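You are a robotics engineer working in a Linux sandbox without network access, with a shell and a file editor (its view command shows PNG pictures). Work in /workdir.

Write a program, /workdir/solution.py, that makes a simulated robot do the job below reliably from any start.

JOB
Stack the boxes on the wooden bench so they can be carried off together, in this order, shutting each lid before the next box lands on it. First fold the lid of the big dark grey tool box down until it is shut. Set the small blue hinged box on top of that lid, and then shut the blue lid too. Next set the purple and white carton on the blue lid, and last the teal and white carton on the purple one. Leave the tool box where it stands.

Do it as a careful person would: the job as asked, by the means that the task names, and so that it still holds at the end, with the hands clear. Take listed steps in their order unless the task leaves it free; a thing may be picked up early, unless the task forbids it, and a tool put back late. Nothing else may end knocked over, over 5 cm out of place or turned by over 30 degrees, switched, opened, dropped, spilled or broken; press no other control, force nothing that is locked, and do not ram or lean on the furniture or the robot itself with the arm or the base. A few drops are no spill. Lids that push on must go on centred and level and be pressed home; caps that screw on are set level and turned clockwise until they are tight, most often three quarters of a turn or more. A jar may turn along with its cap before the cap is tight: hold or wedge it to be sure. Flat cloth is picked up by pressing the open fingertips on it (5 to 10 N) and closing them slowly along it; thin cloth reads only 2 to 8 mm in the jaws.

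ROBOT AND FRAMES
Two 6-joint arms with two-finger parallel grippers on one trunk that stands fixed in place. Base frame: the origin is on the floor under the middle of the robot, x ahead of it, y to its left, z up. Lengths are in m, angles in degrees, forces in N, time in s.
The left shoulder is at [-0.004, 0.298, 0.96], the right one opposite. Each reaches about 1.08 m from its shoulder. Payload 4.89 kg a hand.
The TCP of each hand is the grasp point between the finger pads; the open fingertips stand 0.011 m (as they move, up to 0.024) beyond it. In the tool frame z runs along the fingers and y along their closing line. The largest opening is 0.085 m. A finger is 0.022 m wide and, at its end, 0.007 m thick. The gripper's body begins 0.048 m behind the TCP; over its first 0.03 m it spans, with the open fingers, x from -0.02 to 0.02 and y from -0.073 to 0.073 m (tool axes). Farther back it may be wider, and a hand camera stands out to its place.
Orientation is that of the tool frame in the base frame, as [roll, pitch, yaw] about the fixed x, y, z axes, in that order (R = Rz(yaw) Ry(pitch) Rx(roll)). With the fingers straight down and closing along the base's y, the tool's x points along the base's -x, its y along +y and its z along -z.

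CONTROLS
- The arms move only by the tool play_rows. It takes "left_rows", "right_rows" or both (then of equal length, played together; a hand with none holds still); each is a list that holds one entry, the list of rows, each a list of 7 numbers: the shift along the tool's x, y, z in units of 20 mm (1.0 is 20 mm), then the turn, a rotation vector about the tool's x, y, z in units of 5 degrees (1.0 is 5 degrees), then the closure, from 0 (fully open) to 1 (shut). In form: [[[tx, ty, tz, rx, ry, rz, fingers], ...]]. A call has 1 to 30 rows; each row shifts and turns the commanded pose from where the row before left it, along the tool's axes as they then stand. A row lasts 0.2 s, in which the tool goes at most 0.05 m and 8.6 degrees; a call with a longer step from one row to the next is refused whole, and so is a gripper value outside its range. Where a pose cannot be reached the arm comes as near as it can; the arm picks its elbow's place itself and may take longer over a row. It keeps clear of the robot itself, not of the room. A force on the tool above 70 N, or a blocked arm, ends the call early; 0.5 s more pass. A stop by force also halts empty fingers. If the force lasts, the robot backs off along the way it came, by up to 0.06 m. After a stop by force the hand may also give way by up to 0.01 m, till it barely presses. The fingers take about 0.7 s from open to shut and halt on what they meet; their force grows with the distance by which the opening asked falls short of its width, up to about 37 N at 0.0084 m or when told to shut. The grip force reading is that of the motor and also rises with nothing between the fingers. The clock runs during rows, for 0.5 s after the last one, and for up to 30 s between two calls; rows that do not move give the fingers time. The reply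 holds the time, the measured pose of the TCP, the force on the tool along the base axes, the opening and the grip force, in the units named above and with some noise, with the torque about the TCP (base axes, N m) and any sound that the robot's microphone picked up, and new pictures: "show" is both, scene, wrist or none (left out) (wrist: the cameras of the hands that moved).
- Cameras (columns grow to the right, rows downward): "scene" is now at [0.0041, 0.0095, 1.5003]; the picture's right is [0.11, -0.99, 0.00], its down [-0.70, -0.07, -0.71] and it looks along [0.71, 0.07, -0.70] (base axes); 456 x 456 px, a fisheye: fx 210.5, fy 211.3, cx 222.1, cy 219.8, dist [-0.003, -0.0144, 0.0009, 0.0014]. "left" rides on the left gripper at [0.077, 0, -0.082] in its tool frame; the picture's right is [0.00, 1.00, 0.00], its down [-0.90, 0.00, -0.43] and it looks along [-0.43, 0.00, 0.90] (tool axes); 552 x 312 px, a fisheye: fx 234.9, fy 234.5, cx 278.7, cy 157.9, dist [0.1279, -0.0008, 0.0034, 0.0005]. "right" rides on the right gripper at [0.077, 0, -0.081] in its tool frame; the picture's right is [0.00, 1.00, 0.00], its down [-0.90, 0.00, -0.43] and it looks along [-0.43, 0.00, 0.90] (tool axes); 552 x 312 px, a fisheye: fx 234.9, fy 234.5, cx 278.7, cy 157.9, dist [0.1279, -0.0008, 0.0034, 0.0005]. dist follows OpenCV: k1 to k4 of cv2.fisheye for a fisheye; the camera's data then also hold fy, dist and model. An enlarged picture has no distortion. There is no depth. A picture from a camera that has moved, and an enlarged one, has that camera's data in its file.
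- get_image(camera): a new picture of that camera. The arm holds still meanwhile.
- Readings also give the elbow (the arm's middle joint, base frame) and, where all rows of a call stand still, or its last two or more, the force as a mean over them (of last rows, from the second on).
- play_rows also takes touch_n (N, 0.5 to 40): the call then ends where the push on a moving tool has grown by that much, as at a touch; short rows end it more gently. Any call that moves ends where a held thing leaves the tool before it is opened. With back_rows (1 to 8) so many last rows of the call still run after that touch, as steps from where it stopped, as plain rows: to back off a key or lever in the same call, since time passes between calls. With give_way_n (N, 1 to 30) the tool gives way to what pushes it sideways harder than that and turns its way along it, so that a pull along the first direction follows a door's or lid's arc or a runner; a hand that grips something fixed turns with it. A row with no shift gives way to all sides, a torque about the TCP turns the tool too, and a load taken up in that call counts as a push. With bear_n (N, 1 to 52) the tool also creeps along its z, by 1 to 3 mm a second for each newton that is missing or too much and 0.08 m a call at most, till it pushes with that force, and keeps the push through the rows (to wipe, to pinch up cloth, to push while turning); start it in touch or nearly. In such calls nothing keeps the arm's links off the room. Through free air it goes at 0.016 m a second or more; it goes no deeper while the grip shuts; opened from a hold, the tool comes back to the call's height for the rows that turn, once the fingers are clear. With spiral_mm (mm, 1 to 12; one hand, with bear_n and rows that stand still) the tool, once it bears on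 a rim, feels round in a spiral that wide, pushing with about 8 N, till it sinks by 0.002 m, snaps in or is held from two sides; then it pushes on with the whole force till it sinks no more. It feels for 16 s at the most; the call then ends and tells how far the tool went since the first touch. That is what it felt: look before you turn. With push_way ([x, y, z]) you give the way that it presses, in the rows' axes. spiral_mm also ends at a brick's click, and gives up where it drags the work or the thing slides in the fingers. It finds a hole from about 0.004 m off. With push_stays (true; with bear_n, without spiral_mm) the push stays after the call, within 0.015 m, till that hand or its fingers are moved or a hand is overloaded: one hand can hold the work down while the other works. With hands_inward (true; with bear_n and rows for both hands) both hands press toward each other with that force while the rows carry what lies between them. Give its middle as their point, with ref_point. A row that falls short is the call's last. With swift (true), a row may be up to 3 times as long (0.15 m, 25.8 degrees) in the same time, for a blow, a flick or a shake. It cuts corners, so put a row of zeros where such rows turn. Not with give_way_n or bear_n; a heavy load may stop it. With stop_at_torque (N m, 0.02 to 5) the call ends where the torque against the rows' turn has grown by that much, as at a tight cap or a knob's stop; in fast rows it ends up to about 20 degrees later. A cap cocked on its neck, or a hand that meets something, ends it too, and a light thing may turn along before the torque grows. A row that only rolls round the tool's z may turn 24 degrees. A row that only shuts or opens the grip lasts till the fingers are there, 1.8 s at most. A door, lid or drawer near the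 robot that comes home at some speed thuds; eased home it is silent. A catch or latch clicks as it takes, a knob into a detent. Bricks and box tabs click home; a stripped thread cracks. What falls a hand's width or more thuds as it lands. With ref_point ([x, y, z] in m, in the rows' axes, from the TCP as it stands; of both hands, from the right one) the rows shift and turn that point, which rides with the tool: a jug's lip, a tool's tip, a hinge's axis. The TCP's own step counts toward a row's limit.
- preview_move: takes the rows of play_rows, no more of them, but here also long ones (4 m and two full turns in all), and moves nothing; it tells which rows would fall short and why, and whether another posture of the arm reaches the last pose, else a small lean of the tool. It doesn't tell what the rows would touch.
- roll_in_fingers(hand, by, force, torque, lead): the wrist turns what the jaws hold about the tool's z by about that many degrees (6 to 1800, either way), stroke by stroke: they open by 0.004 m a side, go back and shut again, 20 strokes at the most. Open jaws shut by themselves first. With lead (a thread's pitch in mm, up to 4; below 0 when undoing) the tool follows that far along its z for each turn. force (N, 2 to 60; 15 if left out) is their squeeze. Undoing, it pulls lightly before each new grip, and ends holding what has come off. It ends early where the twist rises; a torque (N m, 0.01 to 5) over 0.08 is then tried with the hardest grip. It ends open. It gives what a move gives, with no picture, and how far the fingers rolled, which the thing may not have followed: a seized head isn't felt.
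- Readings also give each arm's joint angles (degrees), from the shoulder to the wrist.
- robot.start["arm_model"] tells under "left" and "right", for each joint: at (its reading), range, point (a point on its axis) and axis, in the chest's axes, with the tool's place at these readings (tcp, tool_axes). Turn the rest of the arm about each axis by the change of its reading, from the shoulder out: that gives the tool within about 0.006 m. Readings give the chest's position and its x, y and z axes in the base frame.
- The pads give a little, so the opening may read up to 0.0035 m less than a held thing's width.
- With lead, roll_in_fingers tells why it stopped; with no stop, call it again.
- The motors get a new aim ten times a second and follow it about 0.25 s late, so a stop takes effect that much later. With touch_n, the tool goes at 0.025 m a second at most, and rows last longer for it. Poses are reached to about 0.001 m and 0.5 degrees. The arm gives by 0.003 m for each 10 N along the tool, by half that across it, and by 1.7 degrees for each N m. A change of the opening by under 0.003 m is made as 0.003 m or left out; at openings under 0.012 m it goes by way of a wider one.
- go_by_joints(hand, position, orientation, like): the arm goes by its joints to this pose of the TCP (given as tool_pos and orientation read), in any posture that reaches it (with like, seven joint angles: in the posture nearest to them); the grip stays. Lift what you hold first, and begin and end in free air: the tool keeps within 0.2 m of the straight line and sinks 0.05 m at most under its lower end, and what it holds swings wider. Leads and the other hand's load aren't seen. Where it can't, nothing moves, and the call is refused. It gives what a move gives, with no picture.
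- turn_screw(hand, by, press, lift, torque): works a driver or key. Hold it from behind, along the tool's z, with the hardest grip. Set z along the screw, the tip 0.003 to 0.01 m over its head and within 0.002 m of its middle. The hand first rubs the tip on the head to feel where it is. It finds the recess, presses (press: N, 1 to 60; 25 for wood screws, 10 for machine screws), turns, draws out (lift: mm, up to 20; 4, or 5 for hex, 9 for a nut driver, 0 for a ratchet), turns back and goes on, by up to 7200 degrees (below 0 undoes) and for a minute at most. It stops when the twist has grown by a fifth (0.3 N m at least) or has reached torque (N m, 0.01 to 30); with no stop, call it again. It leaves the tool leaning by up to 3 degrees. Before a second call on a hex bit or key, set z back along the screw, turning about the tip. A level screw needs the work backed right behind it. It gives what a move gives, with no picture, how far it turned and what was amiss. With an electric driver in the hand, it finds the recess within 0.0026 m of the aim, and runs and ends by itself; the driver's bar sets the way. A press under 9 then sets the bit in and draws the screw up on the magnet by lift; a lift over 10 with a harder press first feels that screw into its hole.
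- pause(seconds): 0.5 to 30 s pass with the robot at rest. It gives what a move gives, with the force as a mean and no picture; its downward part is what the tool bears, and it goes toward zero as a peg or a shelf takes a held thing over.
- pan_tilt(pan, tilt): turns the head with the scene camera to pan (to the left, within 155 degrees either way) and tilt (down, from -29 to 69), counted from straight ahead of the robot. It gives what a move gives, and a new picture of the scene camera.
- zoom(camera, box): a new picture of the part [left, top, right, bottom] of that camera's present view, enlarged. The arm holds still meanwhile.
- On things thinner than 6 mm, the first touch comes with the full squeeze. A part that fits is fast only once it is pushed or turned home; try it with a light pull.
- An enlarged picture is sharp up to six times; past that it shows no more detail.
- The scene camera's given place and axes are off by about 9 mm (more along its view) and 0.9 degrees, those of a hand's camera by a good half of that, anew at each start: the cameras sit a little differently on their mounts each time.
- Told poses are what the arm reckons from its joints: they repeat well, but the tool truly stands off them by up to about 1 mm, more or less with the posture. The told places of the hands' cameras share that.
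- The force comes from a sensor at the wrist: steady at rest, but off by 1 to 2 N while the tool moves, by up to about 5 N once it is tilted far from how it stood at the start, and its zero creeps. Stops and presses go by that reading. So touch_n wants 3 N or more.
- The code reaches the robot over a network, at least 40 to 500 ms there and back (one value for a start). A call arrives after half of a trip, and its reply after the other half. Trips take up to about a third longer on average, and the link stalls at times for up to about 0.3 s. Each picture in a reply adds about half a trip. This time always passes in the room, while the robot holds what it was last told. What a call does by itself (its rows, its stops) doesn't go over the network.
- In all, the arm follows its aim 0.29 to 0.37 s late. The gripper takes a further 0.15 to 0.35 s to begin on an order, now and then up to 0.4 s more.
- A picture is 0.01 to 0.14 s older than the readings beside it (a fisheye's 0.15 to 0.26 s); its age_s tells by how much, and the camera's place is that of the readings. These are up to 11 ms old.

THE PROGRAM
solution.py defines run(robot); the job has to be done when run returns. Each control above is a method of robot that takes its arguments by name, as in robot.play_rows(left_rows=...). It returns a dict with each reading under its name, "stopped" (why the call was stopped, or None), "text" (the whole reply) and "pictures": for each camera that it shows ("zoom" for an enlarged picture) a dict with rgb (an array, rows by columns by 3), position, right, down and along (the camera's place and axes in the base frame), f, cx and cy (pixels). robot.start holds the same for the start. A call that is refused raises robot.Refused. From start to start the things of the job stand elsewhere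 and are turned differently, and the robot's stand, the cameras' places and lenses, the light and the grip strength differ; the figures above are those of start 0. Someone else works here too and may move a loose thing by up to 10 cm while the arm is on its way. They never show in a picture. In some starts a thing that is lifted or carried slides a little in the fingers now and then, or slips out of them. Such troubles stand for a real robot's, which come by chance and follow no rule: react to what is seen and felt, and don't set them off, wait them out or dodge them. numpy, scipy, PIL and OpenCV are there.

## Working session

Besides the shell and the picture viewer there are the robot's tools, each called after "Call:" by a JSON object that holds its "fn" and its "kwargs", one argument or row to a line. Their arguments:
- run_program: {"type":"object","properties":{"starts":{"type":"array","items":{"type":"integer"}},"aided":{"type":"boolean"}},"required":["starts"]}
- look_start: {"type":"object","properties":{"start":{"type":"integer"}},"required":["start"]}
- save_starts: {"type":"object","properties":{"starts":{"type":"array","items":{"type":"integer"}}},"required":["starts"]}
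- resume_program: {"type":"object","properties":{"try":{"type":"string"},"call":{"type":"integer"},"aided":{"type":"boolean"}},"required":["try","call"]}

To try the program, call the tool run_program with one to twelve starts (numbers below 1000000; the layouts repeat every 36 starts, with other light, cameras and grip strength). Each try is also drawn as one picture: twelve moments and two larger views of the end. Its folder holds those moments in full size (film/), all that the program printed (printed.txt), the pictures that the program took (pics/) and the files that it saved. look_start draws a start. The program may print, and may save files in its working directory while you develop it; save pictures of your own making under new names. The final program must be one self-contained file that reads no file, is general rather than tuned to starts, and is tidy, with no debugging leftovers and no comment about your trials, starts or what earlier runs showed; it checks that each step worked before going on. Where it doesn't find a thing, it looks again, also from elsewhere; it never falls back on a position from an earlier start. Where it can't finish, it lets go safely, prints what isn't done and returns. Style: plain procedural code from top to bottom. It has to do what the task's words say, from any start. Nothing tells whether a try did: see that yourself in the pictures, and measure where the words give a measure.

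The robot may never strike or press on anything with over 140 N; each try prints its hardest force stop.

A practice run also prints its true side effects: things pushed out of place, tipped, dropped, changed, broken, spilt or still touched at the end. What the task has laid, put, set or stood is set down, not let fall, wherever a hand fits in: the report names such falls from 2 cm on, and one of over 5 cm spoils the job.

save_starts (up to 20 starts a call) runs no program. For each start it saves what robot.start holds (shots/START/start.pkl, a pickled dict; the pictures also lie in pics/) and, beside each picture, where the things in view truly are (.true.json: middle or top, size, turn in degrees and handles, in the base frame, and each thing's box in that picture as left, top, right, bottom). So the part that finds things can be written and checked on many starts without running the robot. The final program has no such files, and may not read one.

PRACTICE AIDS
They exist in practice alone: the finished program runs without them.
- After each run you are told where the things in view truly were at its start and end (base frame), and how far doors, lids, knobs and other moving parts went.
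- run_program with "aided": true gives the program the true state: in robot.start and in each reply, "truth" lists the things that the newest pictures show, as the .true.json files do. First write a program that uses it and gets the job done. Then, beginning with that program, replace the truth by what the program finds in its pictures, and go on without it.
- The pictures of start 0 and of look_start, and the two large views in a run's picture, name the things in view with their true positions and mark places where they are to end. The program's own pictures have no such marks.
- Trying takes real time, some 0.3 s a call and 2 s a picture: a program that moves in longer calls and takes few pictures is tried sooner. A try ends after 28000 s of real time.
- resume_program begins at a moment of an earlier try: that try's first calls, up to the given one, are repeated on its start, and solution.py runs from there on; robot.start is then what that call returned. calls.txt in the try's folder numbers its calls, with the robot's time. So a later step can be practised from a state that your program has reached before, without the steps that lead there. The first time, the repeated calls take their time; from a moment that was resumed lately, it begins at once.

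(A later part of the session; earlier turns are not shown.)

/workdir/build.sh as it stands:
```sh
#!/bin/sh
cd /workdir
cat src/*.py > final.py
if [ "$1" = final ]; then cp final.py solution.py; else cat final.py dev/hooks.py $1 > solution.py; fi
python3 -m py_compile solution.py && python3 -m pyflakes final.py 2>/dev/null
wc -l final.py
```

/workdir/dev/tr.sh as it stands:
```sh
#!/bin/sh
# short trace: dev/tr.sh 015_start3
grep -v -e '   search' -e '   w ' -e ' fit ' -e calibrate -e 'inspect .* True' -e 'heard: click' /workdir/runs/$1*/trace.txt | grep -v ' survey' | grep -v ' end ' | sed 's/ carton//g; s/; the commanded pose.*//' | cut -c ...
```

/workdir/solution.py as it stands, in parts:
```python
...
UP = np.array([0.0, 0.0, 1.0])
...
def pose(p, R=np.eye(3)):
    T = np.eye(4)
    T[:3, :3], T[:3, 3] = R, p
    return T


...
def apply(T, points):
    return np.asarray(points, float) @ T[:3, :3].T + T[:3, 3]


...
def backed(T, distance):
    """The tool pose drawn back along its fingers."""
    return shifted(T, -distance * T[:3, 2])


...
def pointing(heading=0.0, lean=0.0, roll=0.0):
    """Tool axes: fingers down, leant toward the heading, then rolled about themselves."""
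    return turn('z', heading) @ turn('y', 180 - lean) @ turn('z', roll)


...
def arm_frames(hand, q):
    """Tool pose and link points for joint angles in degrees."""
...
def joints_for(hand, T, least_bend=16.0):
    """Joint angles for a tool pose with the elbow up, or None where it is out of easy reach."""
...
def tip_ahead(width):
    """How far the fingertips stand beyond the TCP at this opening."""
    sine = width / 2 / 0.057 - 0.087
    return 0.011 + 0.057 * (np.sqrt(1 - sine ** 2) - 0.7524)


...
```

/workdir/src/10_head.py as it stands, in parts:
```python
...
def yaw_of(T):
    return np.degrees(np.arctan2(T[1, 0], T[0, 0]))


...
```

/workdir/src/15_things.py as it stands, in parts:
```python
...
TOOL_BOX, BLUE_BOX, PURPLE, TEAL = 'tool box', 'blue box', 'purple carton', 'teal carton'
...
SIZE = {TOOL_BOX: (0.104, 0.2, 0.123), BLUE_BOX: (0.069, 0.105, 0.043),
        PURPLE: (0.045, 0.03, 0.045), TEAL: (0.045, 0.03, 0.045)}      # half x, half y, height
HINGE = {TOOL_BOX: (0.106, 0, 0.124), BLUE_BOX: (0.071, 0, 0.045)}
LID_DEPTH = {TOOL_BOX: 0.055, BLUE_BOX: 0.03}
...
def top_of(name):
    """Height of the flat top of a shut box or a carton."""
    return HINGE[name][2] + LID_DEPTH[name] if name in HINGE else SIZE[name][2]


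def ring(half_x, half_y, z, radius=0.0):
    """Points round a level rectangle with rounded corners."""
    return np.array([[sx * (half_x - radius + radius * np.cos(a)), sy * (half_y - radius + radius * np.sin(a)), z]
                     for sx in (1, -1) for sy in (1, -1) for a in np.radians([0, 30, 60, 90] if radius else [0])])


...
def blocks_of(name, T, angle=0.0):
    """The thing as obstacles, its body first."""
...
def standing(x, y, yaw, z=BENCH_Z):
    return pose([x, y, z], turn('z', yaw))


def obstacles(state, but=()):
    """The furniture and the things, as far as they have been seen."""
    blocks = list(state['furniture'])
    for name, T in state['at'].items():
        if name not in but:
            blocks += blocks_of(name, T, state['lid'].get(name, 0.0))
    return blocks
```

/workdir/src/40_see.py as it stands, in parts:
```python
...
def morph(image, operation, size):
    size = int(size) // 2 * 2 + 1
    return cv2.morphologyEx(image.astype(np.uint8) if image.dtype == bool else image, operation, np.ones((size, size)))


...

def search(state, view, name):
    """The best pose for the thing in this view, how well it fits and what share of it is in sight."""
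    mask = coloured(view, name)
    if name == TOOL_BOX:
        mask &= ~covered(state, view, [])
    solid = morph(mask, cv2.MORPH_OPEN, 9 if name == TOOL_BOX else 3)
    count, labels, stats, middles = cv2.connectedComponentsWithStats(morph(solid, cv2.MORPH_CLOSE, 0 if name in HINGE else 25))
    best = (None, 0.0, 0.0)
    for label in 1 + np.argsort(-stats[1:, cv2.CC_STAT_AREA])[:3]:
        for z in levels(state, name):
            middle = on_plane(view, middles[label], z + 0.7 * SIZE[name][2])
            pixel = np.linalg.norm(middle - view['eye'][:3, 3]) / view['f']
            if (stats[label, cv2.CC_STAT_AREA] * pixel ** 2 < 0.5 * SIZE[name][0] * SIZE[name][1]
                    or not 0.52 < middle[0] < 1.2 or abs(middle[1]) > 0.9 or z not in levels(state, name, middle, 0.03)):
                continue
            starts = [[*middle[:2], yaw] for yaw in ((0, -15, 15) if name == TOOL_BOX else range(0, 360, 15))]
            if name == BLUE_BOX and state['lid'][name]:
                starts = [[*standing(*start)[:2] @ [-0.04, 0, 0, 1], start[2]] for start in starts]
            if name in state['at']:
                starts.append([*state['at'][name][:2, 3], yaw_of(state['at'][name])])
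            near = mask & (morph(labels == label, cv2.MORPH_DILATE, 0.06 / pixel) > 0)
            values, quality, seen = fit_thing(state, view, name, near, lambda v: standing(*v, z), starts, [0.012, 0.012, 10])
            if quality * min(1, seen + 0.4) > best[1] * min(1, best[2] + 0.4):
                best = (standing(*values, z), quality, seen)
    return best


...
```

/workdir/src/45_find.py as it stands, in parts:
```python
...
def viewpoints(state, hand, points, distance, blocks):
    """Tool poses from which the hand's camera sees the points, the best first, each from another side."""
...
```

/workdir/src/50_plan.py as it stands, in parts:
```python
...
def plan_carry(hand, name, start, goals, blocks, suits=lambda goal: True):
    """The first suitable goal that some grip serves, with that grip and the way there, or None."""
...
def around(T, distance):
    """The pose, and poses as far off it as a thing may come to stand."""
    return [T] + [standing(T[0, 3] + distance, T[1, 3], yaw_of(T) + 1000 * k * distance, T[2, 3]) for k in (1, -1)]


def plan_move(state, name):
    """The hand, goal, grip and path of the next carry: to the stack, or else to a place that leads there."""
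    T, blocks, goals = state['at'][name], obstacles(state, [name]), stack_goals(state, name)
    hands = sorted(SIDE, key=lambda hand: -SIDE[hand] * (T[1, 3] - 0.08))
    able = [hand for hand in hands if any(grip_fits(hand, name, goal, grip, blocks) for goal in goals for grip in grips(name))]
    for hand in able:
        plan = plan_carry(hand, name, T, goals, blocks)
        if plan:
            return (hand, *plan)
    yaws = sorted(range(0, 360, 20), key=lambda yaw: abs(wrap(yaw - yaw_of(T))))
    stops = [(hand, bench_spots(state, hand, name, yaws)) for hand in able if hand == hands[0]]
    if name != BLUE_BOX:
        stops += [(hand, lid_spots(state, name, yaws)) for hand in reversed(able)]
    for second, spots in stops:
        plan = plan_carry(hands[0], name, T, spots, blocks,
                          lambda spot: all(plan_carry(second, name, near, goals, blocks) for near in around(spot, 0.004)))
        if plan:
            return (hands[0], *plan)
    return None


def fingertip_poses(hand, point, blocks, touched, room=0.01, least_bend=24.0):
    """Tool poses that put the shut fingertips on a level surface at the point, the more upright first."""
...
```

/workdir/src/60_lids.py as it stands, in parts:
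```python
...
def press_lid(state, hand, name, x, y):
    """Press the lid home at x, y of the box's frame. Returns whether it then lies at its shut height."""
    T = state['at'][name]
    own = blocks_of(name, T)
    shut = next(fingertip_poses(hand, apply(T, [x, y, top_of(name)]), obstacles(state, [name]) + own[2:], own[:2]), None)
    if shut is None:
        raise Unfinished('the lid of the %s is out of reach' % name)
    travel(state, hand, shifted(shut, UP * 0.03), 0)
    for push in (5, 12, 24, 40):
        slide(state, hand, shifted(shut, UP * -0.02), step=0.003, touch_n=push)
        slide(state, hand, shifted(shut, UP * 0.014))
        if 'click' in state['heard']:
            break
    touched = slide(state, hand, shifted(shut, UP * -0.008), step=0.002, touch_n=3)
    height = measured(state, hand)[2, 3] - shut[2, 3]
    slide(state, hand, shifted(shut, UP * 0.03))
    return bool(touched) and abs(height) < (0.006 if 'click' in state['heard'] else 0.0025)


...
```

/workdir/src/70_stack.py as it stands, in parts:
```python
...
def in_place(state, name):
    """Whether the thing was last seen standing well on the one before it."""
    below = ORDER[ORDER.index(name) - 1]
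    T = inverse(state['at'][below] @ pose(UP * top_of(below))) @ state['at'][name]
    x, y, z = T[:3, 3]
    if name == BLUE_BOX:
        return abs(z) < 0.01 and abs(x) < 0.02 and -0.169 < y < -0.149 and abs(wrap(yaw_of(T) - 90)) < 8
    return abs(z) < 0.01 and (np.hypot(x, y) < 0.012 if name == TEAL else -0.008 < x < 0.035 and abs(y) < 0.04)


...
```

Call:
{"fn": "run_program", "kwargs": {
  "starts": [103,110,112,113,117,118,120,122,123,126,129,131],
  "aided": true
}}

```text
start 103: the program ran to its end; ended at 362 s after 155 calls; force stops 0; side effects: none; picture: runs/043_start103/film.png
truly, at the start (base frame, m): second tool box lid middle [0.853, 0.1, 1.117], turned to 105.0 degrees (shut 0.0, open 105.0); lunch box middle [0.739, -0.427, 0.921], turned 132.0 degrees; lunch box lid middle [0.656, -0.502, 1.01], turned to 105.0 degrees (shut 0.0, open 105.0); staple carton middle [0.623, 0.621, 0.922], turned -172.0 degrees; anchor carton middle [0.921, 0.38, 0.922], turned 113.0 degrees
truly, at the end (base frame, m): second tool box lid middle [0.677, 0.1, 1.067], turned to -0.0 degrees (shut 0.0, open 105.0); lunch box middle [0.669, -0.057, 1.101], turned -2.0 degrees; lunch box lid middle [0.669, -0.06, 1.146], turned to -0.0 degrees (shut 0.0, open 105.0); staple carton middle [0.673, -0.052, 1.176], turned 163.0 degrees; anchor carton middle [0.672, -0.054, 1.221], turned 163.0 degrees
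truly, parts that move: second tool box lid turns from 0 (shut) to 105 (open) degrees: 105 at the start, -0 to 105 on the way, -0 at the end; lunch box lid turns from 0 (shut) to 105 (open) degrees: 105 at the start, -0 to 105 on the way, -0 at the end; top fitting chest drawer slides from 0 (shut) to 215 (open) mm: 0 at the start, 0 to 0 on the way, 0 at the end; key blank drawer slides from 0 (shut) to 160 (open) mm: -0 at the start, -0 to -0 on the way, -0 at the end; cord cleat drawer slides from 0 (shut) to 160 (open) mm: 0 at the start, 0 to 0 on the way, 0 at the end; second fitting chest drawer slides from 0 (shut) to 215 (open) mm: 0 at the start, 0 to 0 on the way, 0 at the end; third fitting chest drawer slides from 0 (shut) to 215 (open) mm: 0 at the start, 0 to 0 on the way, 0 at the end; bottom fitting chest drawer slides from 0 (shut) to 215 (open) mm: 0 at the start, 0 to 0 on the way, 0 at the end
The boxes are shut and stacked.

start 110: the program ran to its end; ended at 330 s after 144 calls; force stops 0; side effects: none; picture: runs/043_start110/film.png
truly, at the start (base frame, m): second tool box lid middle [0.961, 0.1, 1.117], turned to 105.0 degrees (shut 0.0, open 105.0); lunch box middle [0.744, -0.411, 0.921], turned 128.0 degrees; lunch box lid middle [0.656, -0.48, 1.01], turned to 105.0 degrees (shut 0.0, open 105.0); staple carton middle [0.637, 0.391, 0.922], turned 162.0 degrees; anchor carton middle [0.68, 0.546, 0.922], turned 13.0 degrees
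truly, at the end (base frame, m): second tool box lid middle [0.784, 0.1, 1.067], turned to -0.0 degrees (shut 0.0, open 105.0); lunch box middle [0.783, -0.059, 1.101], turned -3.0 degrees; lunch box lid middle [0.783, -0.061, 1.146], turned to -0.0 degrees (shut 0.0, open 105.0); staple carton middle [0.784, -0.046, 1.176], turned 162.0 degrees; anchor carton middle [0.783, -0.046, 1.221], turned -18.0 degrees
truly, parts that move: second tool box lid turns from 0 (shut) to 105 (open) degrees: 105 at the start, -0 to 105 on the way, -0 at the end; lunch box lid turns from 0 (shut) to 105 (open) degrees: 105 at the start, -0 to 105 on the way, -0 at the end; top fitting chest drawer slides from 0 (shut) to 215 (open) mm: 0 at the start, 0 to 0 on the way, 0 at the end; key blank drawer slides from 0 (shut) to 160 (open) mm: 0 at the start, 0 to 0 on the way, 0 at the end; cord cleat drawer slides from 0 (shut) to 160 (open) mm: 0 at the start, 0 to 0 on the way, 0 at the end; mending plate drawer slides from 0 (shut) to 160 (open) mm: -0 at the start, -0 to -0 on the way, -0 at the end; closet rod socket drawer slides from 0 (shut) to 160 (open) mm: -0 at the start, -0 to -0 on the way, -0 at the end; stair button drawer slides from 0 (shut) to 160 (open) mm: 0 at the start, 0 to 0 on the way, 0 at the end
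The boxes are shut and stacked.

start 112: the program ran to its end; ended at 422 s after 186 calls; force stops 0; side effects: none; picture: runs/043_start112/film.png
truly, at the start (base frame, m): second tool box lid middle [0.945, 0.131, 1.117], turned to 105.0 degrees (shut 0.0, open 105.0); lunch box middle [0.731, -0.37, 0.921], turned 167.0 degrees; lunch box lid middle [0.705, -0.479, 1.01], turned to 105.0 degrees (shut 0.0, open 105.0); staple carton middle [0.732, 0.565, 0.922], turned 154.0 degrees; anchor carton middle [0.842, 0.399, 0.922], turned 17.0 degrees
truly, at the end (base frame, m): second tool box lid middle [0.769, 0.131, 1.067], turned to -0.0 degrees (shut 0.0, open 105.0); lunch box middle [0.766, -0.026, 1.101], turned -3.0 degrees; lunch box lid middle [0.766, -0.029, 1.146], turned to -0.0 degrees (shut 0.0, open 105.0); staple carton middle [0.768, -0.016, 1.176], turned 162.0 degrees; anchor carton middle [0.766, -0.017, 1.221], turned 162.0 degrees
truly, parts that move: second tool box lid turns from 0 (shut) to 105 (open) degrees: 105 at the start, -0 to 105 on the way, -0 at the end; lunch box lid turns from 0 (shut) to 105 (open) degrees: 105 at the start, -0 to 105 on the way, -0 at the end; key blank drawer slides from 0 (shut) to 160 (open) mm: -0 at the start, -0 to -0 on the way, -0 at the end; cord cleat drawer slides from 0 (shut) to 160 (open) mm: 0 at the start, 0 to 0 on the way, 0 at the end; mending plate drawer slides from 0 (shut) to 160 (open) mm: -0 at the start, -0 to -0 on the way, -0 at the end; closet rod socket drawer slides from 0 (shut) to 160 (open) mm: 0 at the start, 0 to 0 on the way, 0 at the end; stair button drawer slides from 0 (shut) to 160 (open) mm: 0 at the start, 0 to 0 on the way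, 0 at the end; hinge pin drawer slides from 0 (shut) to 160 (open) mm: 0 at the start, 0 to 0 on the way, 0 at the end
The boxes are shut and stacked.

start 113: the program ran to its end; ended at 401 s after 154 calls; force stops 0; side effects: none; picture: runs/043_start113/film.png
truly, at the start (base frame, m): second tool box lid middle [0.945, 0.133, 1.117], turned to 105.0 degrees (shut 0.0, open 105.0); lunch box middle [0.73, -0.326, 0.921], turned 171.0 degrees; lunch box lid middle [0.713, -0.437, 1.01], turned to 105.0 degrees (shut 0.0, open 105.0); staple carton middle [0.714, 0.484, 0.922], turned 98.0 degrees; anchor carton middle [0.811, 0.482, 0.922], turned -69.0 degrees
truly, at the end (base frame, m): second tool box lid middle [0.768, 0.133, 1.067], turned to -0.0 degrees (shut 0.0, open 105.0); lunch box middle [0.765, -0.024, 1.101], turned -3.0 degrees; lunch box lid middle [0.765, -0.027, 1.146], turned to -0.0 degrees (shut 0.0, open 105.0); staple carton middle [0.762, -0.011, 1.176], turned 162.0 degrees; anchor carton middle [0.76, -0.012, 1.221], turned -18.0 degrees
truly, parts that move: second tool box lid turns from 0 (shut) to 105 (open) degrees: 105 at the start, -0 to 105 on the way, -0 at the end; lunch box lid turns from 0 (shut) to 105 (open) degrees: 105 at the start, -0 to 105 on the way, -0 at the end; key blank drawer slides from 0 (shut) to 160 (open) mm: -0 at the start, -0 to -0 on the way, -0 at the end; cord cleat drawer slides from 0 (shut) to 160 (open) mm: 0 at the start, 0 to 0 on the way, 0 at the end; mending plate drawer slides from 0 (shut) to 160 (open) mm: -0 at the start, -0 to -0 on the way, -0 at the end; closet rod socket drawer slides from 0 (shut) to 160 (open) mm: -0 at the start, -0 to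 -0 on the way, -0 at the end; stair button drawer slides from 0 (shut) to 160 (open) mm: 0 at the start, 0 to 0 on the way, 0 at the end; top fitting chest drawer slides from 0 (shut) to 215 (open) mm: 0 at the start, 0 to 0 on the way, 0 at the end
The boxes are shut and stacked.

start 117: the program ran to its end; ended at 390 s after 166 calls; force stops 0; side effects: none; picture: runs/043_start117/film.png
truly, at the start (base frame, m): second tool box lid middle [0.942, 0.05, 1.117], turned to 105.0 degrees (shut 0.0, open 105.0); lunch box middle [0.827, -0.493, 0.921], turned -6.0 degrees; lunch box lid middle [0.839, -0.382, 1.01], turned to 105.0 degrees (shut 0.0, open 105.0); staple carton middle [0.821, 0.327, 0.922], turned 88.0 degrees; anchor carton middle [0.968, 0.232, 0.922], turned -51.0 degrees
truly, at the end (base frame, m): second tool box lid middle [0.765, 0.05, 1.067], turned to -0.0 degrees (shut 0.0, open 105.0); lunch box middle [0.765, -0.106, 1.101], turned -2.0 degrees; lunch box lid middle [0.765, -0.109, 1.146], turned to -0.0 degrees (shut 0.0, open 105.0); staple carton middle [0.762, -0.098, 1.176], turned 162.0 degrees; anchor carton middle [0.761, -0.097, 1.221], turned -17.0 degrees
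truly, parts that move: second tool box lid turns from 0 (shut) to 105 (open) degrees: 105 at the start, -0 to 105 on the way, -0 at the end; lunch box lid turns from 0 (shut) to 105 (open) degrees: 105 at the start, -0 to 105 on the way, -0 at the end; key blank drawer slides from 0 (shut) to 160 (open) mm: -0 at the start, -0 to -0 on the way, -0 at the end; cord cleat drawer slides from 0 (shut) to 160 (open) mm: 0 at the start, 0 to 0 on the way, 0 at the end; mending plate drawer slides from 0 (shut) to 160 (open) mm: 0 at the start, 0 to 0 on the way, 0 at the end; top fitting chest drawer slides from 0 (shut) to 215 (open) mm: 0 at the start, 0 to 0 on the way, 0 at the end; second fitting chest drawer slides from 0 (shut) to 215 (open) mm: 0 at the start, 0 to 0 on the way, 0 at the end; third fitting chest drawer slides from 0 (shut) to 215 (open) mm: 0 at the start, 0 to 0 on the way, 0 at the end
The boxes are shut and stacked.

start 118: the program ran to its end; ended at 590 s after 226 calls; force stops 0; side effects: none; picture: runs/043_start118/film.png
truly, at the start (base frame, m): second tool box lid middle [0.945, 0.052, 1.117], turned to 105.0 degrees (shut 0.0, open 105.0); lunch box middle [0.744, -0.507, 0.921], turned 60.0 degrees; lunch box lid middle [0.647, -0.451, 1.01], turned to 105.0 degrees (shut 0.0, open 105.0); staple carton middle [0.659, 0.337, 0.922], turned 44.0 degrees; anchor carton middle [0.847, 0.326, 0.922], turned 180.0 degrees
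truly, at the end (base frame, m): second tool box lid middle [0.769, 0.052, 1.067], turned to -0.0 degrees (shut 0.0, open 105.0); lunch box middle [0.765, -0.105, 1.101], turned -2.0 degrees; lunch box lid middle [0.764, -0.108, 1.146], turned to -0.0 degrees (shut 0.0, open 105.0); staple carton middle [0.77, -0.093, 1.176], turned 163.0 degrees; anchor carton middle [0.769, -0.094, 1.221], turned 163.0 degrees
truly, parts that move: second tool box lid turns from 0 (shut) to 105 (open) degrees: 105 at the start, -0 to 105 on the way, -0 at the end; lunch box lid turns from 0 (shut) to 105 (open) degrees: 105 at the start, -0 to 105 on the way, -0 at the end; key blank drawer slides from 0 (shut) to 160 (open) mm: -0 at the start, -0 to -0 on the way, -0 at the end; cord cleat drawer slides from 0 (shut) to 160 (open) mm: 0 at the start, 0 to 0 on the way, 0 at the end; mending plate drawer slides from 0 (shut) to 160 (open) mm: -0 at the start, -0 to -0 on the way, -0 at the end; closet rod socket drawer slides from 0 (shut) to 160 (open) mm: -0 at the start, -0 to -0 on the way, -0 at the end; stair button drawer slides from 0 (shut) to 160 (open) mm: 0 at the start, 0 to 0 on the way, 0 at the end; hinge pin drawer slides from 0 (shut) to 160 (open) mm: 0 at the start, 0 to 0 on the way, 0 at the end
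The boxes are shut and stacked.

start 120: the program ran to its end; ended at 486 s after 202 calls; force stops 0; side effects: none; picture: runs/043_start120/film.png
truly, at the start (base frame, m): second tool box lid middle [0.957, 0.0, 1.117], turned to 105.0 degrees (shut 0.0, open 105.0); lunch box middle [0.692, -0.549, 0.921], turned -130.0 degrees; lunch box lid middle [0.777, -0.621, 1.01], turned to 105.0 degrees (shut 0.0, open 105.0); staple carton middle [0.863, 0.363, 0.922], turned -150.0 degrees; anchor carton middle [0.7, 0.471, 0.922], turned 95.0 degrees
truly, at the end (base frame, m): second tool box lid middle [0.78, 0.0, 1.067], turned to -0.0 degrees (shut 0.0, open 105.0); lunch box middle [0.782, -0.158, 1.101], turned -1.0 degrees; lunch box lid middle [0.782, -0.161, 1.146], turned to -0.0 degrees (shut 0.0, open 105.0); staple carton middle [0.785, -0.147, 1.176], turned 164.0 degrees; anchor carton middle [0.786, -0.149, 1.221], turned 163.0 degrees
truly, parts that move: second tool box lid turns from 0 (shut) to 105 (open) degrees: 105 at the start, -0 to 105 on the way, -0 at the end; lunch box lid turns from 0 (shut) to 105 (open) degrees: 105 at the start, -0 to 105 on the way, -0 at the end; top fitting chest drawer slides from 0 (shut) to 215 (open) mm: 0 at the start, 0 to 0 on the way, 0 at the end; key blank drawer slides from 0 (shut) to 160 (open) mm: -0 at the start, -0 to -0 on the way, -0 at the end; cord cleat drawer slides from 0 (shut) to 160 (open) mm: 0 at the start, 0 to 0 on the way, 0 at the end; mending plate drawer slides from 0 (shut) to 160 (open) mm: -0 at the start, -0 to -0 on the way, -0 at the end; stair button drawer slides from 0 (shut) to 160 (open) mm: 0 at the start, 0 to 0 on the way, 0 at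 the end; hinge pin drawer slides from 0 (shut) to 160 (open) mm: 0 at the start, 0 to 0 on the way, 0 at the end
The boxes are shut and stacked.

start 122: the program ran to its end; ended at 405 s after 154 calls; force stops 0; side effects: none; picture: runs/043_start122/film.png
truly, at the start (base frame, m): second tool box lid middle [0.932, 0.05, 1.117], turned to 105.0 degrees (shut 0.0, open 105.0); lunch box middle [0.702, -0.54, 0.921], turned 68.0 degrees; lunch box lid middle [0.599, -0.498, 1.01], turned to 105.0 degrees (shut 0.0, open 105.0); staple carton middle [0.705, 0.385, 0.922], turned 92.0 degrees; anchor carton middle [0.65, 0.553, 0.922], turned -124.0 degrees
truly, at the end (base frame, m): second tool box lid middle [0.755, 0.05, 1.067], turned to -0.0 degrees (shut 0.0, open 105.0); lunch box middle [0.751, -0.109, 1.101], turned -2.0 degrees; lunch box lid middle [0.751, -0.112, 1.146], turned to -0.0 degrees (shut 0.0, open 105.0); staple carton middle [0.754, -0.097, 1.176], turned 162.0 degrees; anchor carton middle [0.758, -0.099, 1.221], turned 163.0 degrees
truly, parts that move: second tool box lid turns from 0 (shut) to 105 (open) degrees: 105 at the start, -0 to 105 on the way, -0 at the end; lunch box lid turns from 0 (shut) to 105 (open) degrees: 105 at the start, -0 to 105 on the way, -0 at the end; top fitting chest drawer slides from 0 (shut) to 215 (open) mm: 0 at the start, 0 to 0 on the way, 0 at the end; second fitting chest drawer slides from 0 (shut) to 215 (open) mm: 0 at the start, 0 to 0 on the way, 0 at the end; key blank drawer slides from 0 (shut) to 160 (open) mm: -0 at the start, -0 to -0 on the way, -0 at the end; cord cleat drawer slides from 0 (shut) to 160 (open) mm: 0 at the start, 0 to 0 on the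 way, 0 at the end; mending plate drawer slides from 0 (shut) to 160 (open) mm: -0 at the start, -0 to -0 on the way, -0 at the end; closet rod socket drawer slides from 0 (shut) to 160 (open) mm: -0 at the start, -0 to -0 on the way, -0 at the end
The boxes are shut and stacked.

start 123: the program ran to its end; ended at 374 s after 154 calls; force stops 0; side effects: none; picture: runs/043_start123/film.png
truly, at the start (base frame, m): second tool box lid middle [0.945, 0.083, 1.117], turned to 105.0 degrees (shut 0.0, open 105.0); lunch box middle [0.735, -0.339, 0.921], turned -58.0 degrees; lunch box lid middle [0.83, -0.279, 1.01], turned to 105.0 degrees (shut 0.0, open 105.0); staple carton middle [0.663, 0.442, 0.922], turned 76.0 degrees; anchor carton middle [0.761, 0.409, 0.922], turned 115.0 degrees
truly, at the end (base frame, m): second tool box lid middle [0.769, 0.083, 1.067], turned to -0.0 degrees (shut 0.0, open 105.0); lunch box middle [0.765, -0.075, 1.101], turned -3.0 degrees; lunch box lid middle [0.765, -0.078, 1.146], turned to -0.0 degrees (shut 0.0, open 105.0); staple carton middle [0.77, -0.065, 1.176], turned 162.0 degrees; anchor carton middle [0.767, -0.067, 1.221], turned 162.0 degrees
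truly, parts that move: second tool box lid turns from 0 (shut) to 105 (open) degrees: 105 at the start, -0 to 105 on the way, -0 at the end; lunch box lid turns from 0 (shut) to 105 (open) degrees: 105 at the start, -0 to 105 on the way, -0 at the end; key blank drawer slides from 0 (shut) to 160 (open) mm: -0 at the start, -0 to -0 on the way, -0 at the end; cord cleat drawer slides from 0 (shut) to 160 (open) mm: 0 at the start, 0 to 0 on the way, 0 at the end; mending plate drawer slides from 0 (shut) to 160 (open) mm: -0 at the start, -0 to -0 on the way, -0 at the end; stair button drawer slides from 0 (shut) to 160 (open) mm: 0 at the start, 0 to 0 on the way, 0 at the end; top fitting chest drawer slides from 0 (shut) to 215 (open) mm: 0 at the start, 0 to 0 on the way, 0 at the end; second fitting chest drawer slides from 0 (shut) to 215 (open) mm: 0 at the start, 0 to 0 on the way, 0 at the end
The boxes are shut and stacked.

start 126: the program ran to its end; ended at 317 s after 139 calls; force stops 0; side effects: none; picture: runs/043_start126/film.png
truly, at the start (base frame, m): second tool box lid middle [0.895, 0.05, 1.117], turned to 105.0 degrees (shut 0.0, open 105.0); lunch box middle [0.732, -0.356, 0.921], turned -53.0 degrees; lunch box lid middle [0.821, -0.289, 1.01], turned to 105.0 degrees (shut 0.0, open 105.0); staple carton middle [0.673, 0.403, 0.922], turned -172.0 degrees; anchor carton middle [0.822, 0.336, 0.922], turned -19.0 degrees
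truly, at the end (base frame, m): second tool box lid middle [0.718, 0.051, 1.067], turned to -0.0 degrees (shut 0.0, open 105.0); lunch box middle [0.713, -0.108, 1.101], turned -3.0 degrees; lunch box lid middle [0.713, -0.11, 1.146], turned to -0.0 degrees (shut 0.0, open 105.0); staple carton middle [0.715, -0.098, 1.176], turned 162.0 degrees; anchor carton middle [0.714, -0.099, 1.221], turned -18.0 degrees
truly, parts that move: second tool box lid turns from 0 (shut) to 105 (open) degrees: 105 at the start, -0 to 105 on the way, -0 at the end; lunch box lid turns from 0 (shut) to 105 (open) degrees: 105 at the start, -0 to 105 on the way, -0 at the end; key blank drawer slides from 0 (shut) to 160 (open) mm: -0 at the start, -0 to -0 on the way, -0 at the end; cord cleat drawer slides from 0 (shut) to 160 (open) mm: 0 at the start, 0 to 0 on the way, 0 at the end; mending plate drawer slides from 0 (shut) to 160 (open) mm: -0 at the start, -0 to -0 on the way, -0 at the end; top fitting chest drawer slides from 0 (shut) to 215 (open) mm: 0 at the start, 0 to 0 on the way, 0 at the end; second fitting chest drawer slides from 0 (shut) to 215 (open) mm: 0 at the start, 0 to 0 on the way, 0 at the end; third fitting chest drawer slides from 0 (shut) to 215 (open) mm: 0 at the start, 0 to 0 on the way, 0 at the end
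The boxes are shut and stacked.

start 129: the program ran to its end; ended at 380 s after 160 calls; force stops 0; side effects: none; picture: runs/043_start129/film.png
truly, at the start (base frame, m): second tool box lid middle [0.945, 0.036, 1.117], turned to 105.0 degrees (shut 0.0, open 105.0); lunch box middle [0.797, -0.452, 0.921], turned -73.0 degrees; lunch box lid middle [0.904, -0.42, 1.01], turned to 105.0 degrees (shut 0.0, open 105.0); staple carton middle [0.71, 0.421, 0.922], turned -127.0 degrees; anchor carton middle [0.992, 0.383, 0.922], turned 107.0 degrees
truly, at the end (base frame, m): second tool box lid middle [0.769, 0.036, 1.067], turned to -0.0 degrees (shut 0.0, open 105.0); lunch box middle [0.77, -0.122, 1.101], turned -2.0 degrees; lunch box lid middle [0.77, -0.124, 1.146], turned to -0.0 degrees (shut 0.0, open 105.0); staple carton middle [0.776, -0.112, 1.176], turned 163.0 degrees; anchor carton middle [0.775, -0.112, 1.221], turned 163.0 degrees
truly, parts that move: second tool box lid turns from 0 (shut) to 105 (open) degrees: 105 at the start, -0 to 105 on the way, -0 at the end; lunch box lid turns from 0 (shut) to 105 (open) degrees: 105 at the start, -0 to 105 on the way, -0 at the end; key blank drawer slides from 0 (shut) to 160 (open) mm: -0 at the start, -0 to -0 on the way, -0 at the end; cord cleat drawer slides from 0 (shut) to 160 (open) mm: 0 at the start, 0 to 0 on the way, 0 at the end; mending plate drawer slides from 0 (shut) to 160 (open) mm: 0 at the start, 0 to 0 on the way, 0 at the end; closet rod socket drawer slides from 0 (shut) to 160 (open) mm: -0 at the start, -0 to -0 on the way, -0 at the end; stair button drawer slides from 0 (shut) to 160 (open) mm: 0 at the start, 0 to 0 on the way,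 0 at the end; hinge pin drawer slides from 0 (shut) to 160 (open) mm: 0 at the start, 0 to 0 on the way, 0 at the end
The boxes are shut and stacked.

start 131: the program ran to its end; ended at 359 s after 148 calls; force stops 0; side effects: none; picture: runs/043_start131/film.png
truly, at the start (base frame, m): second tool box lid middle [0.945, 0.044, 1.117], turned to 105.0 degrees (shut 0.0, open 105.0); lunch box middle [0.723, -0.53, 0.921], turned -20.0 degrees; lunch box lid middle [0.761, -0.425, 1.01], turned to 105.0 degrees (shut 0.0, open 105.0); staple carton middle [0.761, 0.349, 0.922], turned 102.0 degrees; anchor carton middle [0.928, 0.323, 0.922], turned -75.0 degrees
truly, at the end (base frame, m): second tool box lid middle [0.768, 0.045, 1.067], turned to -0.0 degrees (shut 0.0, open 105.0); lunch box middle [0.762, -0.114, 1.101], turned -3.0 degrees; lunch box lid middle [0.761, -0.116, 1.146], turned to -0.0 degrees (shut 0.0, open 105.0); staple carton middle [0.766, -0.105, 1.176], turned 162.0 degrees; anchor carton middle [0.763, -0.107, 1.221], turned -18.0 degrees
truly, parts that move: second tool box lid turns from 0 (shut) to 105 (open) degrees: 105 at the start, -0 to 105 on the way, -0 at the end; lunch box lid turns from 0 (shut) to 105 (open) degrees: 105 at the start, -0 to 105 on the way, -0 at the end; key blank drawer slides from 0 (shut) to 160 (open) mm: 0 at the start, 0 to 0 on the way, 0 at the end; cord cleat drawer slides from 0 (shut) to 160 (open) mm: 0 at the start, 0 to 0 on the way, 0 at the end; mending plate drawer slides from 0 (shut) to 160 (open) mm: -0 at the start, -0 to -0 on the way, -0 at the end; closet rod socket drawer slides from 0 (shut) to 160 (open) mm: 0 at the start, 0 to 0 on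 the way, 0 at the end; stair button drawer slides from 0 (shut) to 160 (open) mm: 0 at the start, 0 to 0 on the way, 0 at the end; hinge pin drawer slides from 0 (shut) to 160 (open) mm: 0 at the start, 0 to 0 on the way, 0 at the end
The boxes are shut and stacked.
```

```bash
cd /workdir; python3 dev/sm.py 043 | cut -c1-200; grep -h "set down blue" runs/043_*/trace.txt | awk '{printf "%s/%s ", $8, $NF}'; echo; grep -h "set down [pt]" runs/043_*/trace.txt | awk '{printf "%s ", $8}'; echo
```

```text
043_start103 b:R0 p:L10 t:L15 NOTAKE t:L15
043_start110 b:R0 p:L25 t:L30
043_start112 b:R0 p:L20 SLIP6 p:L20 t:L15b t:L25
043_start113 b:R0 p:L20 t:L25
043_start117 b:R0 p:L30 t:L15b t:L35
043_start118 b:R25 b:R0 p:L25 noplan drag(83.5 7.2 0.5 yaw -2.3) noplan drag(-2.3 1.0 0.5 yaw -0.3) noplan drag(2.7 -0.5 0.5 yaw -0.3) t:L25b noplan drag(0.2 2.0 0.5 yaw 0.2) t:L35
043_start120 b:R0 p:L35 NOTAKE p:L35 SLIP10 thud p:L35 t:L0L t:R20
043_start122 b:R5 p:L25 t:L30
043_start123 b:R0 noplan drag(0.6 1.3 0.5 yaw -1.0) p:L25 t:L30
043_start126 b:R0 p:L20 t:L25
043_start129 b:R0 p:L30 noplan drag(-1.4 -2.3 0.5 yaw -1.0) t:L35
043_start131 b:R0 p:L30 t:L35
2.7/20.6 1.8/18.1 4.8/37.6 3.3/40.6 2.5/36.3 2.7/26.2 1.4/25.6 2.3/25.7 3.2/33.6 0.8/20.8 9.0/35.9 2.4/28.9 3.1/29.0 
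-0.5 -0.9 0.5 4.2 5.2 4.8 0.8 0.7 -0.5 -1.0 0.1 1.2 0.3 5.6 -0.3 0.6 -0.2 0.6 0.2 0.0 16.4 6.9 6.6 -1.1 6.4 4.4 -0.1 -0.2 
```

```bash
cd /workdir && dev/tr.sh 043_start118 175 | sed -n 5,40p; grep -l "dz 16.4" runs/043_*/trace.txt; grep -h -B1 -A2 "dz 16.4" runs/043_*/trace.txt | cut -c1-200
```

```text
 61   139 plan blue box right goal (0.767 -0.107 1.079 89) grip (0.02 0.10) lean 25 0.1s
 67   153 take blue box True w 0.0065 27.0 Fz 3.9 (0.745 -0.505 0.904 149) err 2.2 1.3 3.3 yaw -1.6 tilt 2/1
 71   165 in hand w 0.0041 24.8 Fz -1.6 nominal  err 3.6 -0.2 16.3 yaw -0.9 tilt 0/10 | seen  err 3.3 -14.3 9.2 yaw -0.9 tilt 3/10
 73   175 set down blue box dz 2.7 F [0.5, 0.2, 4.4] 26.2
 75   180 carried blue box True (0.769 -0.096 1.079 89) err 2.3 0.1 -0.5 yaw -0.5 tilt 0/0
 80   197 plan blue box right goal (0.767 -0.107 1.079 89) grip (0.03 0.10) lean 0 0.0s
 86   212 take blue box True w 0.0065 26.7 Fz 3.6 (0.770 -0.095 1.084 89) err 2.2 0.6 3.0 yaw 0.3 tilt 2/1
 89   215 in hand w 0.0027 23.6 Fz -1.8 nominal  err 2.9 -0.1 12.8 yaw 0.1 tilt 0/9 | seen  err 3.0 0.8 15.1 yaw 0.1 tilt 1/9
 91   225 set down blue box dz 1.4 F [0.0, -0.6, 2.9] 25.6
 93   230 carried blue box True (0.770 -0.105 1.079 89) err 2.7 1.3 -0.5 yaw 0.1 tilt 0/0
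103   263 fold blue (0.768 -0.105 1.079 90) err 3.0 0.4 -0.5 yaw 1.5 tilt 0/0 [-0.0, 2.6]
115   300 press blue box True [-0.0, -0.0]
126   329 plan purple left goal (0.768 -0.094 1.154 163) grip (0.00 0.00) lean 25 0.1s
132   342 take purple True w 0.0592 12.4 Fz -0.2 (0.658 0.337 0.900 44) err 0.1 0.5 -0.2 yaw 0.3 tilt 0/0
136   355 in hand w 0.0592 12.6 Fz -3.0 nominal  err 0.3 0.5 0.4 yaw -0.1 tilt 0/0 | seen  err 0.5 0.4 -0.0 yaw -0.1 tilt 0/0
138   362 set down purple dz 0.3 F [-0.4, -0.2, -1.0] 12.5
140   366 carried purple True (0.770 -0.092 1.154 163) err -0.3 0.5 0.5 yaw -0.1 tilt 0/0
149   393 plan teal None 0.0s
149   393 dragplan [0.846 0.325] -> [0.839 0.365] lean 0 0.4s
154   410 dragged teal (0.846 0.325 0.900 180) err 83.5 7.2 0.5 yaw -2.3 tilt 0/0 0.4s
161   430 plan teal None 0.1s
161   430 dragplan [0.762 0.319] -> [0.734 0.332] lean 0 0.4s
166   443 dragged teal (0.734 0.332 0.900 -178) err -2.3 1.0 0.5 yaw -0.3 tilt 0/0 0.5s
171   455 plan teal None 0.1s
171   455 dragplan [0.736 0.33 ] -> [0.769 0.331] lean 0 0.4s
176   470 dragged teal (0.769 0.331 0.900 -178) err 2.7 -0.5 0.5 yaw -0.3 tilt 0/0 0.4s
180   478 plan teal left goal (0.734 0.332 0.900 180) grip (-0.00 0.00) lean 25 0.3s
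186   492 take teal True w 0.0592 10.7 Fz -0.2 (0.765 0.332 0.900 -178) err -0.5 -0.1 -0.5 yaw 0.1 tilt 0/0
189   496 in hand w 0.0592 10.4 Fz -1.6 nominal  err -0.7 0.4 0.3 yaw 0.0 tilt 0/0 | seen  err 2.0 0.4 3.0 yaw -0.0 tilt 9/0
191   500 set down teal dz 5.6 F [0.1, 0.0, -1.8] 10.3
193   505 carried teal True (0.727 0.332 0.900 -180) err -2.8 0.5 0.5 yaw 0.0 tilt 0/0
196   512 plan teal None 0.1s
196   512 dragplan [0.73  0.332] -> [0.734 0.367] lean 0 0.4s
201   527 dragged teal (0.734 0.367 0.900 -180) err 0.2 2.0 0.5 yaw 0.2 tilt 0/0 0.5s
205   535 plan teal left goal (0.769 -0.094 1.199 163) grip (0.00 0.00) lean 35 0.0s
211   548 take teal True w 0.0592 10.3 Fz 1.7 (0.735 0.365 0.900 180) err 1.0 0.7 -0.7 yaw -0.5 tilt 0/0
runs/043_start123/trace.txt
124   299 in hand w 0.0592 10.5 Fz -2.7 nominal  err 1.4 -0.5 13.1 yaw -0.2 tilt 0/5 | seen  err 2.5 -0.8 -1.4 yaw -0.2 tilt 6/5
126   303 set down purple carton dz 16.4 F [0.6, -0.8, -2.7] 10.8
128   308 carried purple carton True (0.770 -0.065 1.154 162) err 0.1 0.2 0.5 yaw -0.2 tilt 0/0
131   316    search purple carton (0.770 -0.067 1.154 162) err -0.4 -1.6 0.5 yaw -0.2 tilt 0/0 q 0.94 s 1.00 0.3s
```

```bash
cd /workdir && python3 - <<'E'
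p='src/50_plan.py'; s=open(p).read()
old="    return [T] + [standing(T[0, 3] + distance, T[1, 3], yaw_of(T) + 1000 * k * distance, T[2, 3]) for k in (1, -1)]\n"
new="    x, y, z = T[:3, 3]\n    return [T] + [standing(x + distance, y + k * distance, yaw_of(T) + 1000 * k * distance, z) for k in (1, -1)]\n"
assert old in s
open(p,'w').write(s.replace(old,new))
E
./build.sh; export OMP_NUM_THREADS=1; (python3 dev/p2.py $(seq 0 17) > /tmp/a.txt &  python3 dev/p2.py $(seq 18 35) > /tmp/b.txt; wait); cat /tmp/a.txt /tmp/b.txt | sed 's/  */ /g'; timeout 450 python3 dev/p3.py 3 4
```

```text
1323 final.py
 0 | R0 | L15b L30 | L35 0s
 1 | R0 | L35 | d108 L20L R35 2s
 2 | R0 | L25 | L30 0s
 3 | R0 | L35 | d60 L0L R15 1s
 4 | R0 | L20 | d47 L25 1s
 5 | R0 | L20 | L25 0s
 6 | R0 | L5L R15 | d97 L15L R20 2s
 7 | R0 | L20 | L25 0s
 8 | R0 | L30 | L35 0s
 9 | R0 | L30 | L15b L35 0s
10 | R25 | L30 | d42 L35 1s
11 | R0 | L35 | L0L R25 1s
12 | R0 | L35 | L0L R15 1s
13 | R0 | L35 | d54 L5L R30 1s
14 | R0 | L25 | L30 0s
15 | R0 | d147 L25 | L30 1s
16 | R0b R5 | L30 | L35 1s
17 | R0 | L15 | L20 0s
18 | R0 | L20 | L25 0s
19 | R0 | L15 | L20 0s
20 | R0 | d54 L0b L35 | d134 L20L R25 3s
21 | R0 | L30 | d61 L35 1s
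22 | R0b R0 | L20 | L25 1s
23 | R0 | L30 | L35 0s
24 | R0 | L25 | L30 0s
25 | R0 | L20 | L25 0s
26 | R0 | L25 | L30 0s
27 | R5 | L30 | d175 L35 1s
28 | R10 | L0b L25 | d141 L30 2s
29 | R0 | L30 | d147 L35 2s
30 | R5 | L20 | L30 0s
31 | R0 | L10 | L15 0s
32 | R0 | L25 | L35 0s
33 | R0 | L30 | L35 0s
34 | R0b R0 | L15 | d43 L20 1s
35 | R0 | L30 | L35 0s
27 [0.996 0.179] 123 [0.167 0.079] FAIL 2
27 [1.009 0.158] 123 [0.18  0.058] FAIL 2
teal carton 2 of 144 slowest 5
```

```bash
cd /workdir && awk 'length>120 {print FILENAME":"FNR": "$0}' src/*.py
```

```text
src/15_things.py:42:     lid = np.vstack([ring(x, y, 0, corner), ring(x, y, depth - 0.008, corner), ring(x - 0.006, y - 0.006, depth, corner)])
src/30_move.py:73:         vias = [arm_frames(hand, a + (b - a) * share + draw * chance.normal([0, -22, 12, -5, 0, 0], [10, 12, 15, 15, 8, 0]))[0]
src/40_see.py:6: BENCH_GRID = np.array([[x, y, BENCH_Z + 0.01] for x in np.arange(0.55, 1.2, 0.008) for y in np.arange(-0.85, 0.85, 0.008)])
src/40_see.py:43:             parts.append([[x, s * (width / 2 + y), z] for x in (-half, half) for y in (inner, outer) for z in (near, far)])
src/40_see.py:165:     count, labels, stats, middles = cv2.connectedComponentsWithStats(morph(solid, cv2.MORPH_CLOSE, 0 if name in HINGE else 25))
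src/40_see.py:172:                     or not 0.52 < middle[0] < 1.2 or abs(middle[1]) > 0.9 or z not in levels(state, name, middle, 0.03)):
src/40_see.py:180:             values, quality, seen = fit_thing(state, view, name, near, lambda v: standing(*v, z), starts, [0.012, 0.012, 10])
src/45_find.py:19:     T, quality, seen = max((search(state, view, name) for view in views), key=lambda found: found[1] * min(1, found[2] + 0.4))
src/45_find.py:86:         for tool in itertools.islice(viewpoints(state, hand, apply(T, ring(0.03, 0.03, 0.045)), 0.36, obstacles(state)), 2):
src/50_plan.py:14:     middles = [[0.028, y - 0.002, z - 0.021], [0.028, 0.002 - y, z - 0.021]] if name == BLUE_BOX else [[0, 0, z - 0.016]]
src/50_plan.py:138:     able = [hand for hand in hands if any(grip_fits(hand, name, goal, grip, blocks) for goal in goals for grip in grips(name))]
src/50_plan.py:149:                           lambda spot: all(plan_carry(second, name, near, goals, blocks) for near in around(spot, 0.004)))
src/50_plan.py:158:     for lean, heading, roll in itertools.product(range(0, 71, 5), sorted(range(-70, 71, 10), key=abs), (0, 180, 90, -90)):
src/50_plan.py:159:         T = backed(pose(point + UP * 0.008 * np.sin(np.radians(lean)), pointing(ahead + heading, lean, roll)), tip_ahead(0))
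src/60_lids.py:9:     shut = next(fingertip_poses(hand, apply(T, [x, y, top_of(name)]), obstacles(state, [name]) + own[2:], own[:2]), None)
src/60_lids.py:115:         hold = backed(pose([-0.108, near * (SIZE[BLUE_BOX][1] - 0.018), LID_DEPTH[BLUE_BOX] / 2], axes), tip_ahead(width))
src/70_stack.py:66:     """Lower the held thing at the goal until it bears on what is under it. The blue box droops, and is pressed level."""
```

```bash
cd /workdir && python3 - <<'E'
def sub(p, pairs):
    s=open(p).read()
    for a,b in pairs:
        assert s.count(a)==1,(p,a,s.count(a))
        s=s.replace(a,b)
    open(p,'w').write(s)
sub('src/15_things.py',[("ring(x, y, depth - 0.008, corner), ring(x - 0.006","ring(x, y, depth - 0.008, corner),\n                     ring(x - 0.006")])
sub('src/30_move.py',[("""        vias = [arm_frames(hand, a + (b - a) * share + draw * chance.normal([0, -22, 12, -5, 0, 0], [10, 12, 15, 15, 8, 0]))[0]
                for share in shares if attempt]
        corners = [a, *(joints_for(hand, T) for T in vias), b]
""","""        vias = [a + (b - a) * share + draw * chance.normal([0, -22, 12, -5, 0, 0], [10, 12, 15, 15, 8, 0])
                for share in shares if attempt]
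        corners = [a, *(joints_for(hand, arm_frames(hand, q)[0]) for q in vias), b]
""")])
sub('src/40_see.py',[
("for x in np.arange(0.55, 1.2, 0.008) for y in","for x in np.arange(0.55, 1.2, 0.008)\n                       for y in"),
("            parts.append([[x, s * (width / 2 + y), z] for x in","            parts.append([[x, s * (width / 2 + y), z]\n                          for x in"),
("    count, labels, stats, middles = cv2.connectedComponentsWithStats(morph(solid, cv2.MORPH_CLOSE, 0 if name in HINGE else 25))\n",
 "    solid = morph(solid, cv2.MORPH_CLOSE, 0 if name in HINGE else 25)\n    _, labels, stats, middles = cv2.connectedComponentsWithStats(solid)\n"),
("abs(middle[1]) > 0.9 or z not in","abs(middle[1]) > 0.9\n                    or z not in"),
("lambda v: standing(*v, z), starts, [0.012, 0.012, 10])\n            if quality * min(1, seen + 0.4) > best[1] * min(1, best[2] + 0.4):\n                best = (standing(*values, z), quality, seen)\n",
 "lambda v: standing(*v, z),\n                                              starts, [0.012, 0.012, 10])\n            best = max(best, (standing(*values, z), quality, seen), key=merit)\n"),
("def search(state, view, name):","def merit(found):\n    _, quality, seen = found\n    return quality * min(1, seen + 0.4)\n\n\ndef search(state, view, name):")])
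sub('src/45_find.py',[
("    T, quality, seen = max((search(state, view, name) for view in views), key=lambda found: found[1] * min(1, found[2] + 0.4))","    T, quality, _ = max((search(state, view, name) for view in views), key=merit)"),
("        for tool in itertools.islice(viewpoints(state, hand, apply(T, ring(0.03, 0.03, 0.045)), 0.36, obstacles(state)), 2):",
 "        tools = viewpoints(state, hand, apply(T, ring(0.03, 0.03, 0.045)), 0.36, obstacles(state))\n        for tool in itertools.islice(tools, 2):")])
sub('src/50_plan.py',[
("[[0.028, y - 0.002, z - 0.021], [0.028, 0.002 - y, z - 0.021]] if","[[0.028, s * (y - 0.002), z - 0.021] for s in (1, -1)] if"),
("    able = [hand for hand in hands if any(","    able = [hand for hand in hands\n            if any("),
("""        plan = plan_carry(hands[0], name, T, spots, blocks,
                          lambda spot: all(plan_carry(second, name, near, goals, blocks) for near in around(spot, 0.004)))
""","""        plan = plan_carry(hands[0], name, T, spots, blocks, lambda spot: all(
            plan_carry(second, name, near, goals, blocks) for near in around(spot, 0.004)))
"""),
("""    for lean, heading, roll in itertools.product(range(0, 71, 5), sorted(range(-70, 71, 10), key=abs), (0, 180, 90, -90)):
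        T = backed(pose(point + UP * 0.008 * np.sin(np.radians(lean)), pointing(ahead + heading, lean, roll)), tip_ahead(0))
""","""    headings = sorted(range(-70, 71, 10), key=abs)
    for lean, heading, roll in itertools.product(range(0, 71, 5), headings, (0, 180, 90, -90)):
        tips = pose(point + UP * 0.008 * np.sin(np.radians(lean)), pointing(ahead + heading, lean, roll))
        T = backed(tips, tip_ahead(0))
""")])
sub('src/60_lids.py',[
("""    own = blocks_of(name, T)
    shut = next(fingertip_poses(hand, apply(T, [x, y, top_of(name)]), obstacles""","""    own, point = blocks_of(name, T), apply(T, [x, y, top_of(name)])
    shut = next(fingertip_poses(hand, point, obstacles"""),
("        hold = backed(pose([-0.108, near * (SIZE[BLUE_BOX][1] - 0.018), LID_DEPTH[BLUE_BOX] / 2], axes), tip_ahead(width))\n",
 "        tips = pose([-0.108, near * (SIZE[BLUE_BOX][1] - 0.018), LID_DEPTH[BLUE_BOX] / 2], axes)\n        hold = backed(tips, tip_ahead(width))\n")])
sub('src/70_stack.py',[("Lower the held thing at the goal until it bears on what is under it. The blue box droops, and is pressed level.","Lower the held thing until it bears on what is under it. The blue box droops, so it is pressed level.")])
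E
./build.sh final; awk 'length>120' solution.py | wc -l; grep -n -i "truth\|pickle\|open(\|trial\|debug\|start [0-9]" solution.py; for f in $(grep -o '^def [a-z_]*' solution.py | cut -c5-); do [ $(grep -c "\b$f\b" solution.py) -lt 2 ] && echo "unused $f"; done; for f in $(grep -o '^[A-Z_]* =' solution.py | cut -d' ' -f1); do [ $(grep -c "\b$f\b" solution.py) -lt 2 ] && echo "unused $f"; done; OMP_NUM_THREADS=1 python3 dev/p2.py 1 16 20; cp solution.py /tmp/sol_v1.py
```

```text
1338 final.py
0
 1 | R0             | L35            | d108 L20L R35  2s
16 | R0b R5         | L30            | L35            1s
20 | R0             | d54 L0b L35    | d134 L20L R25  3s
```

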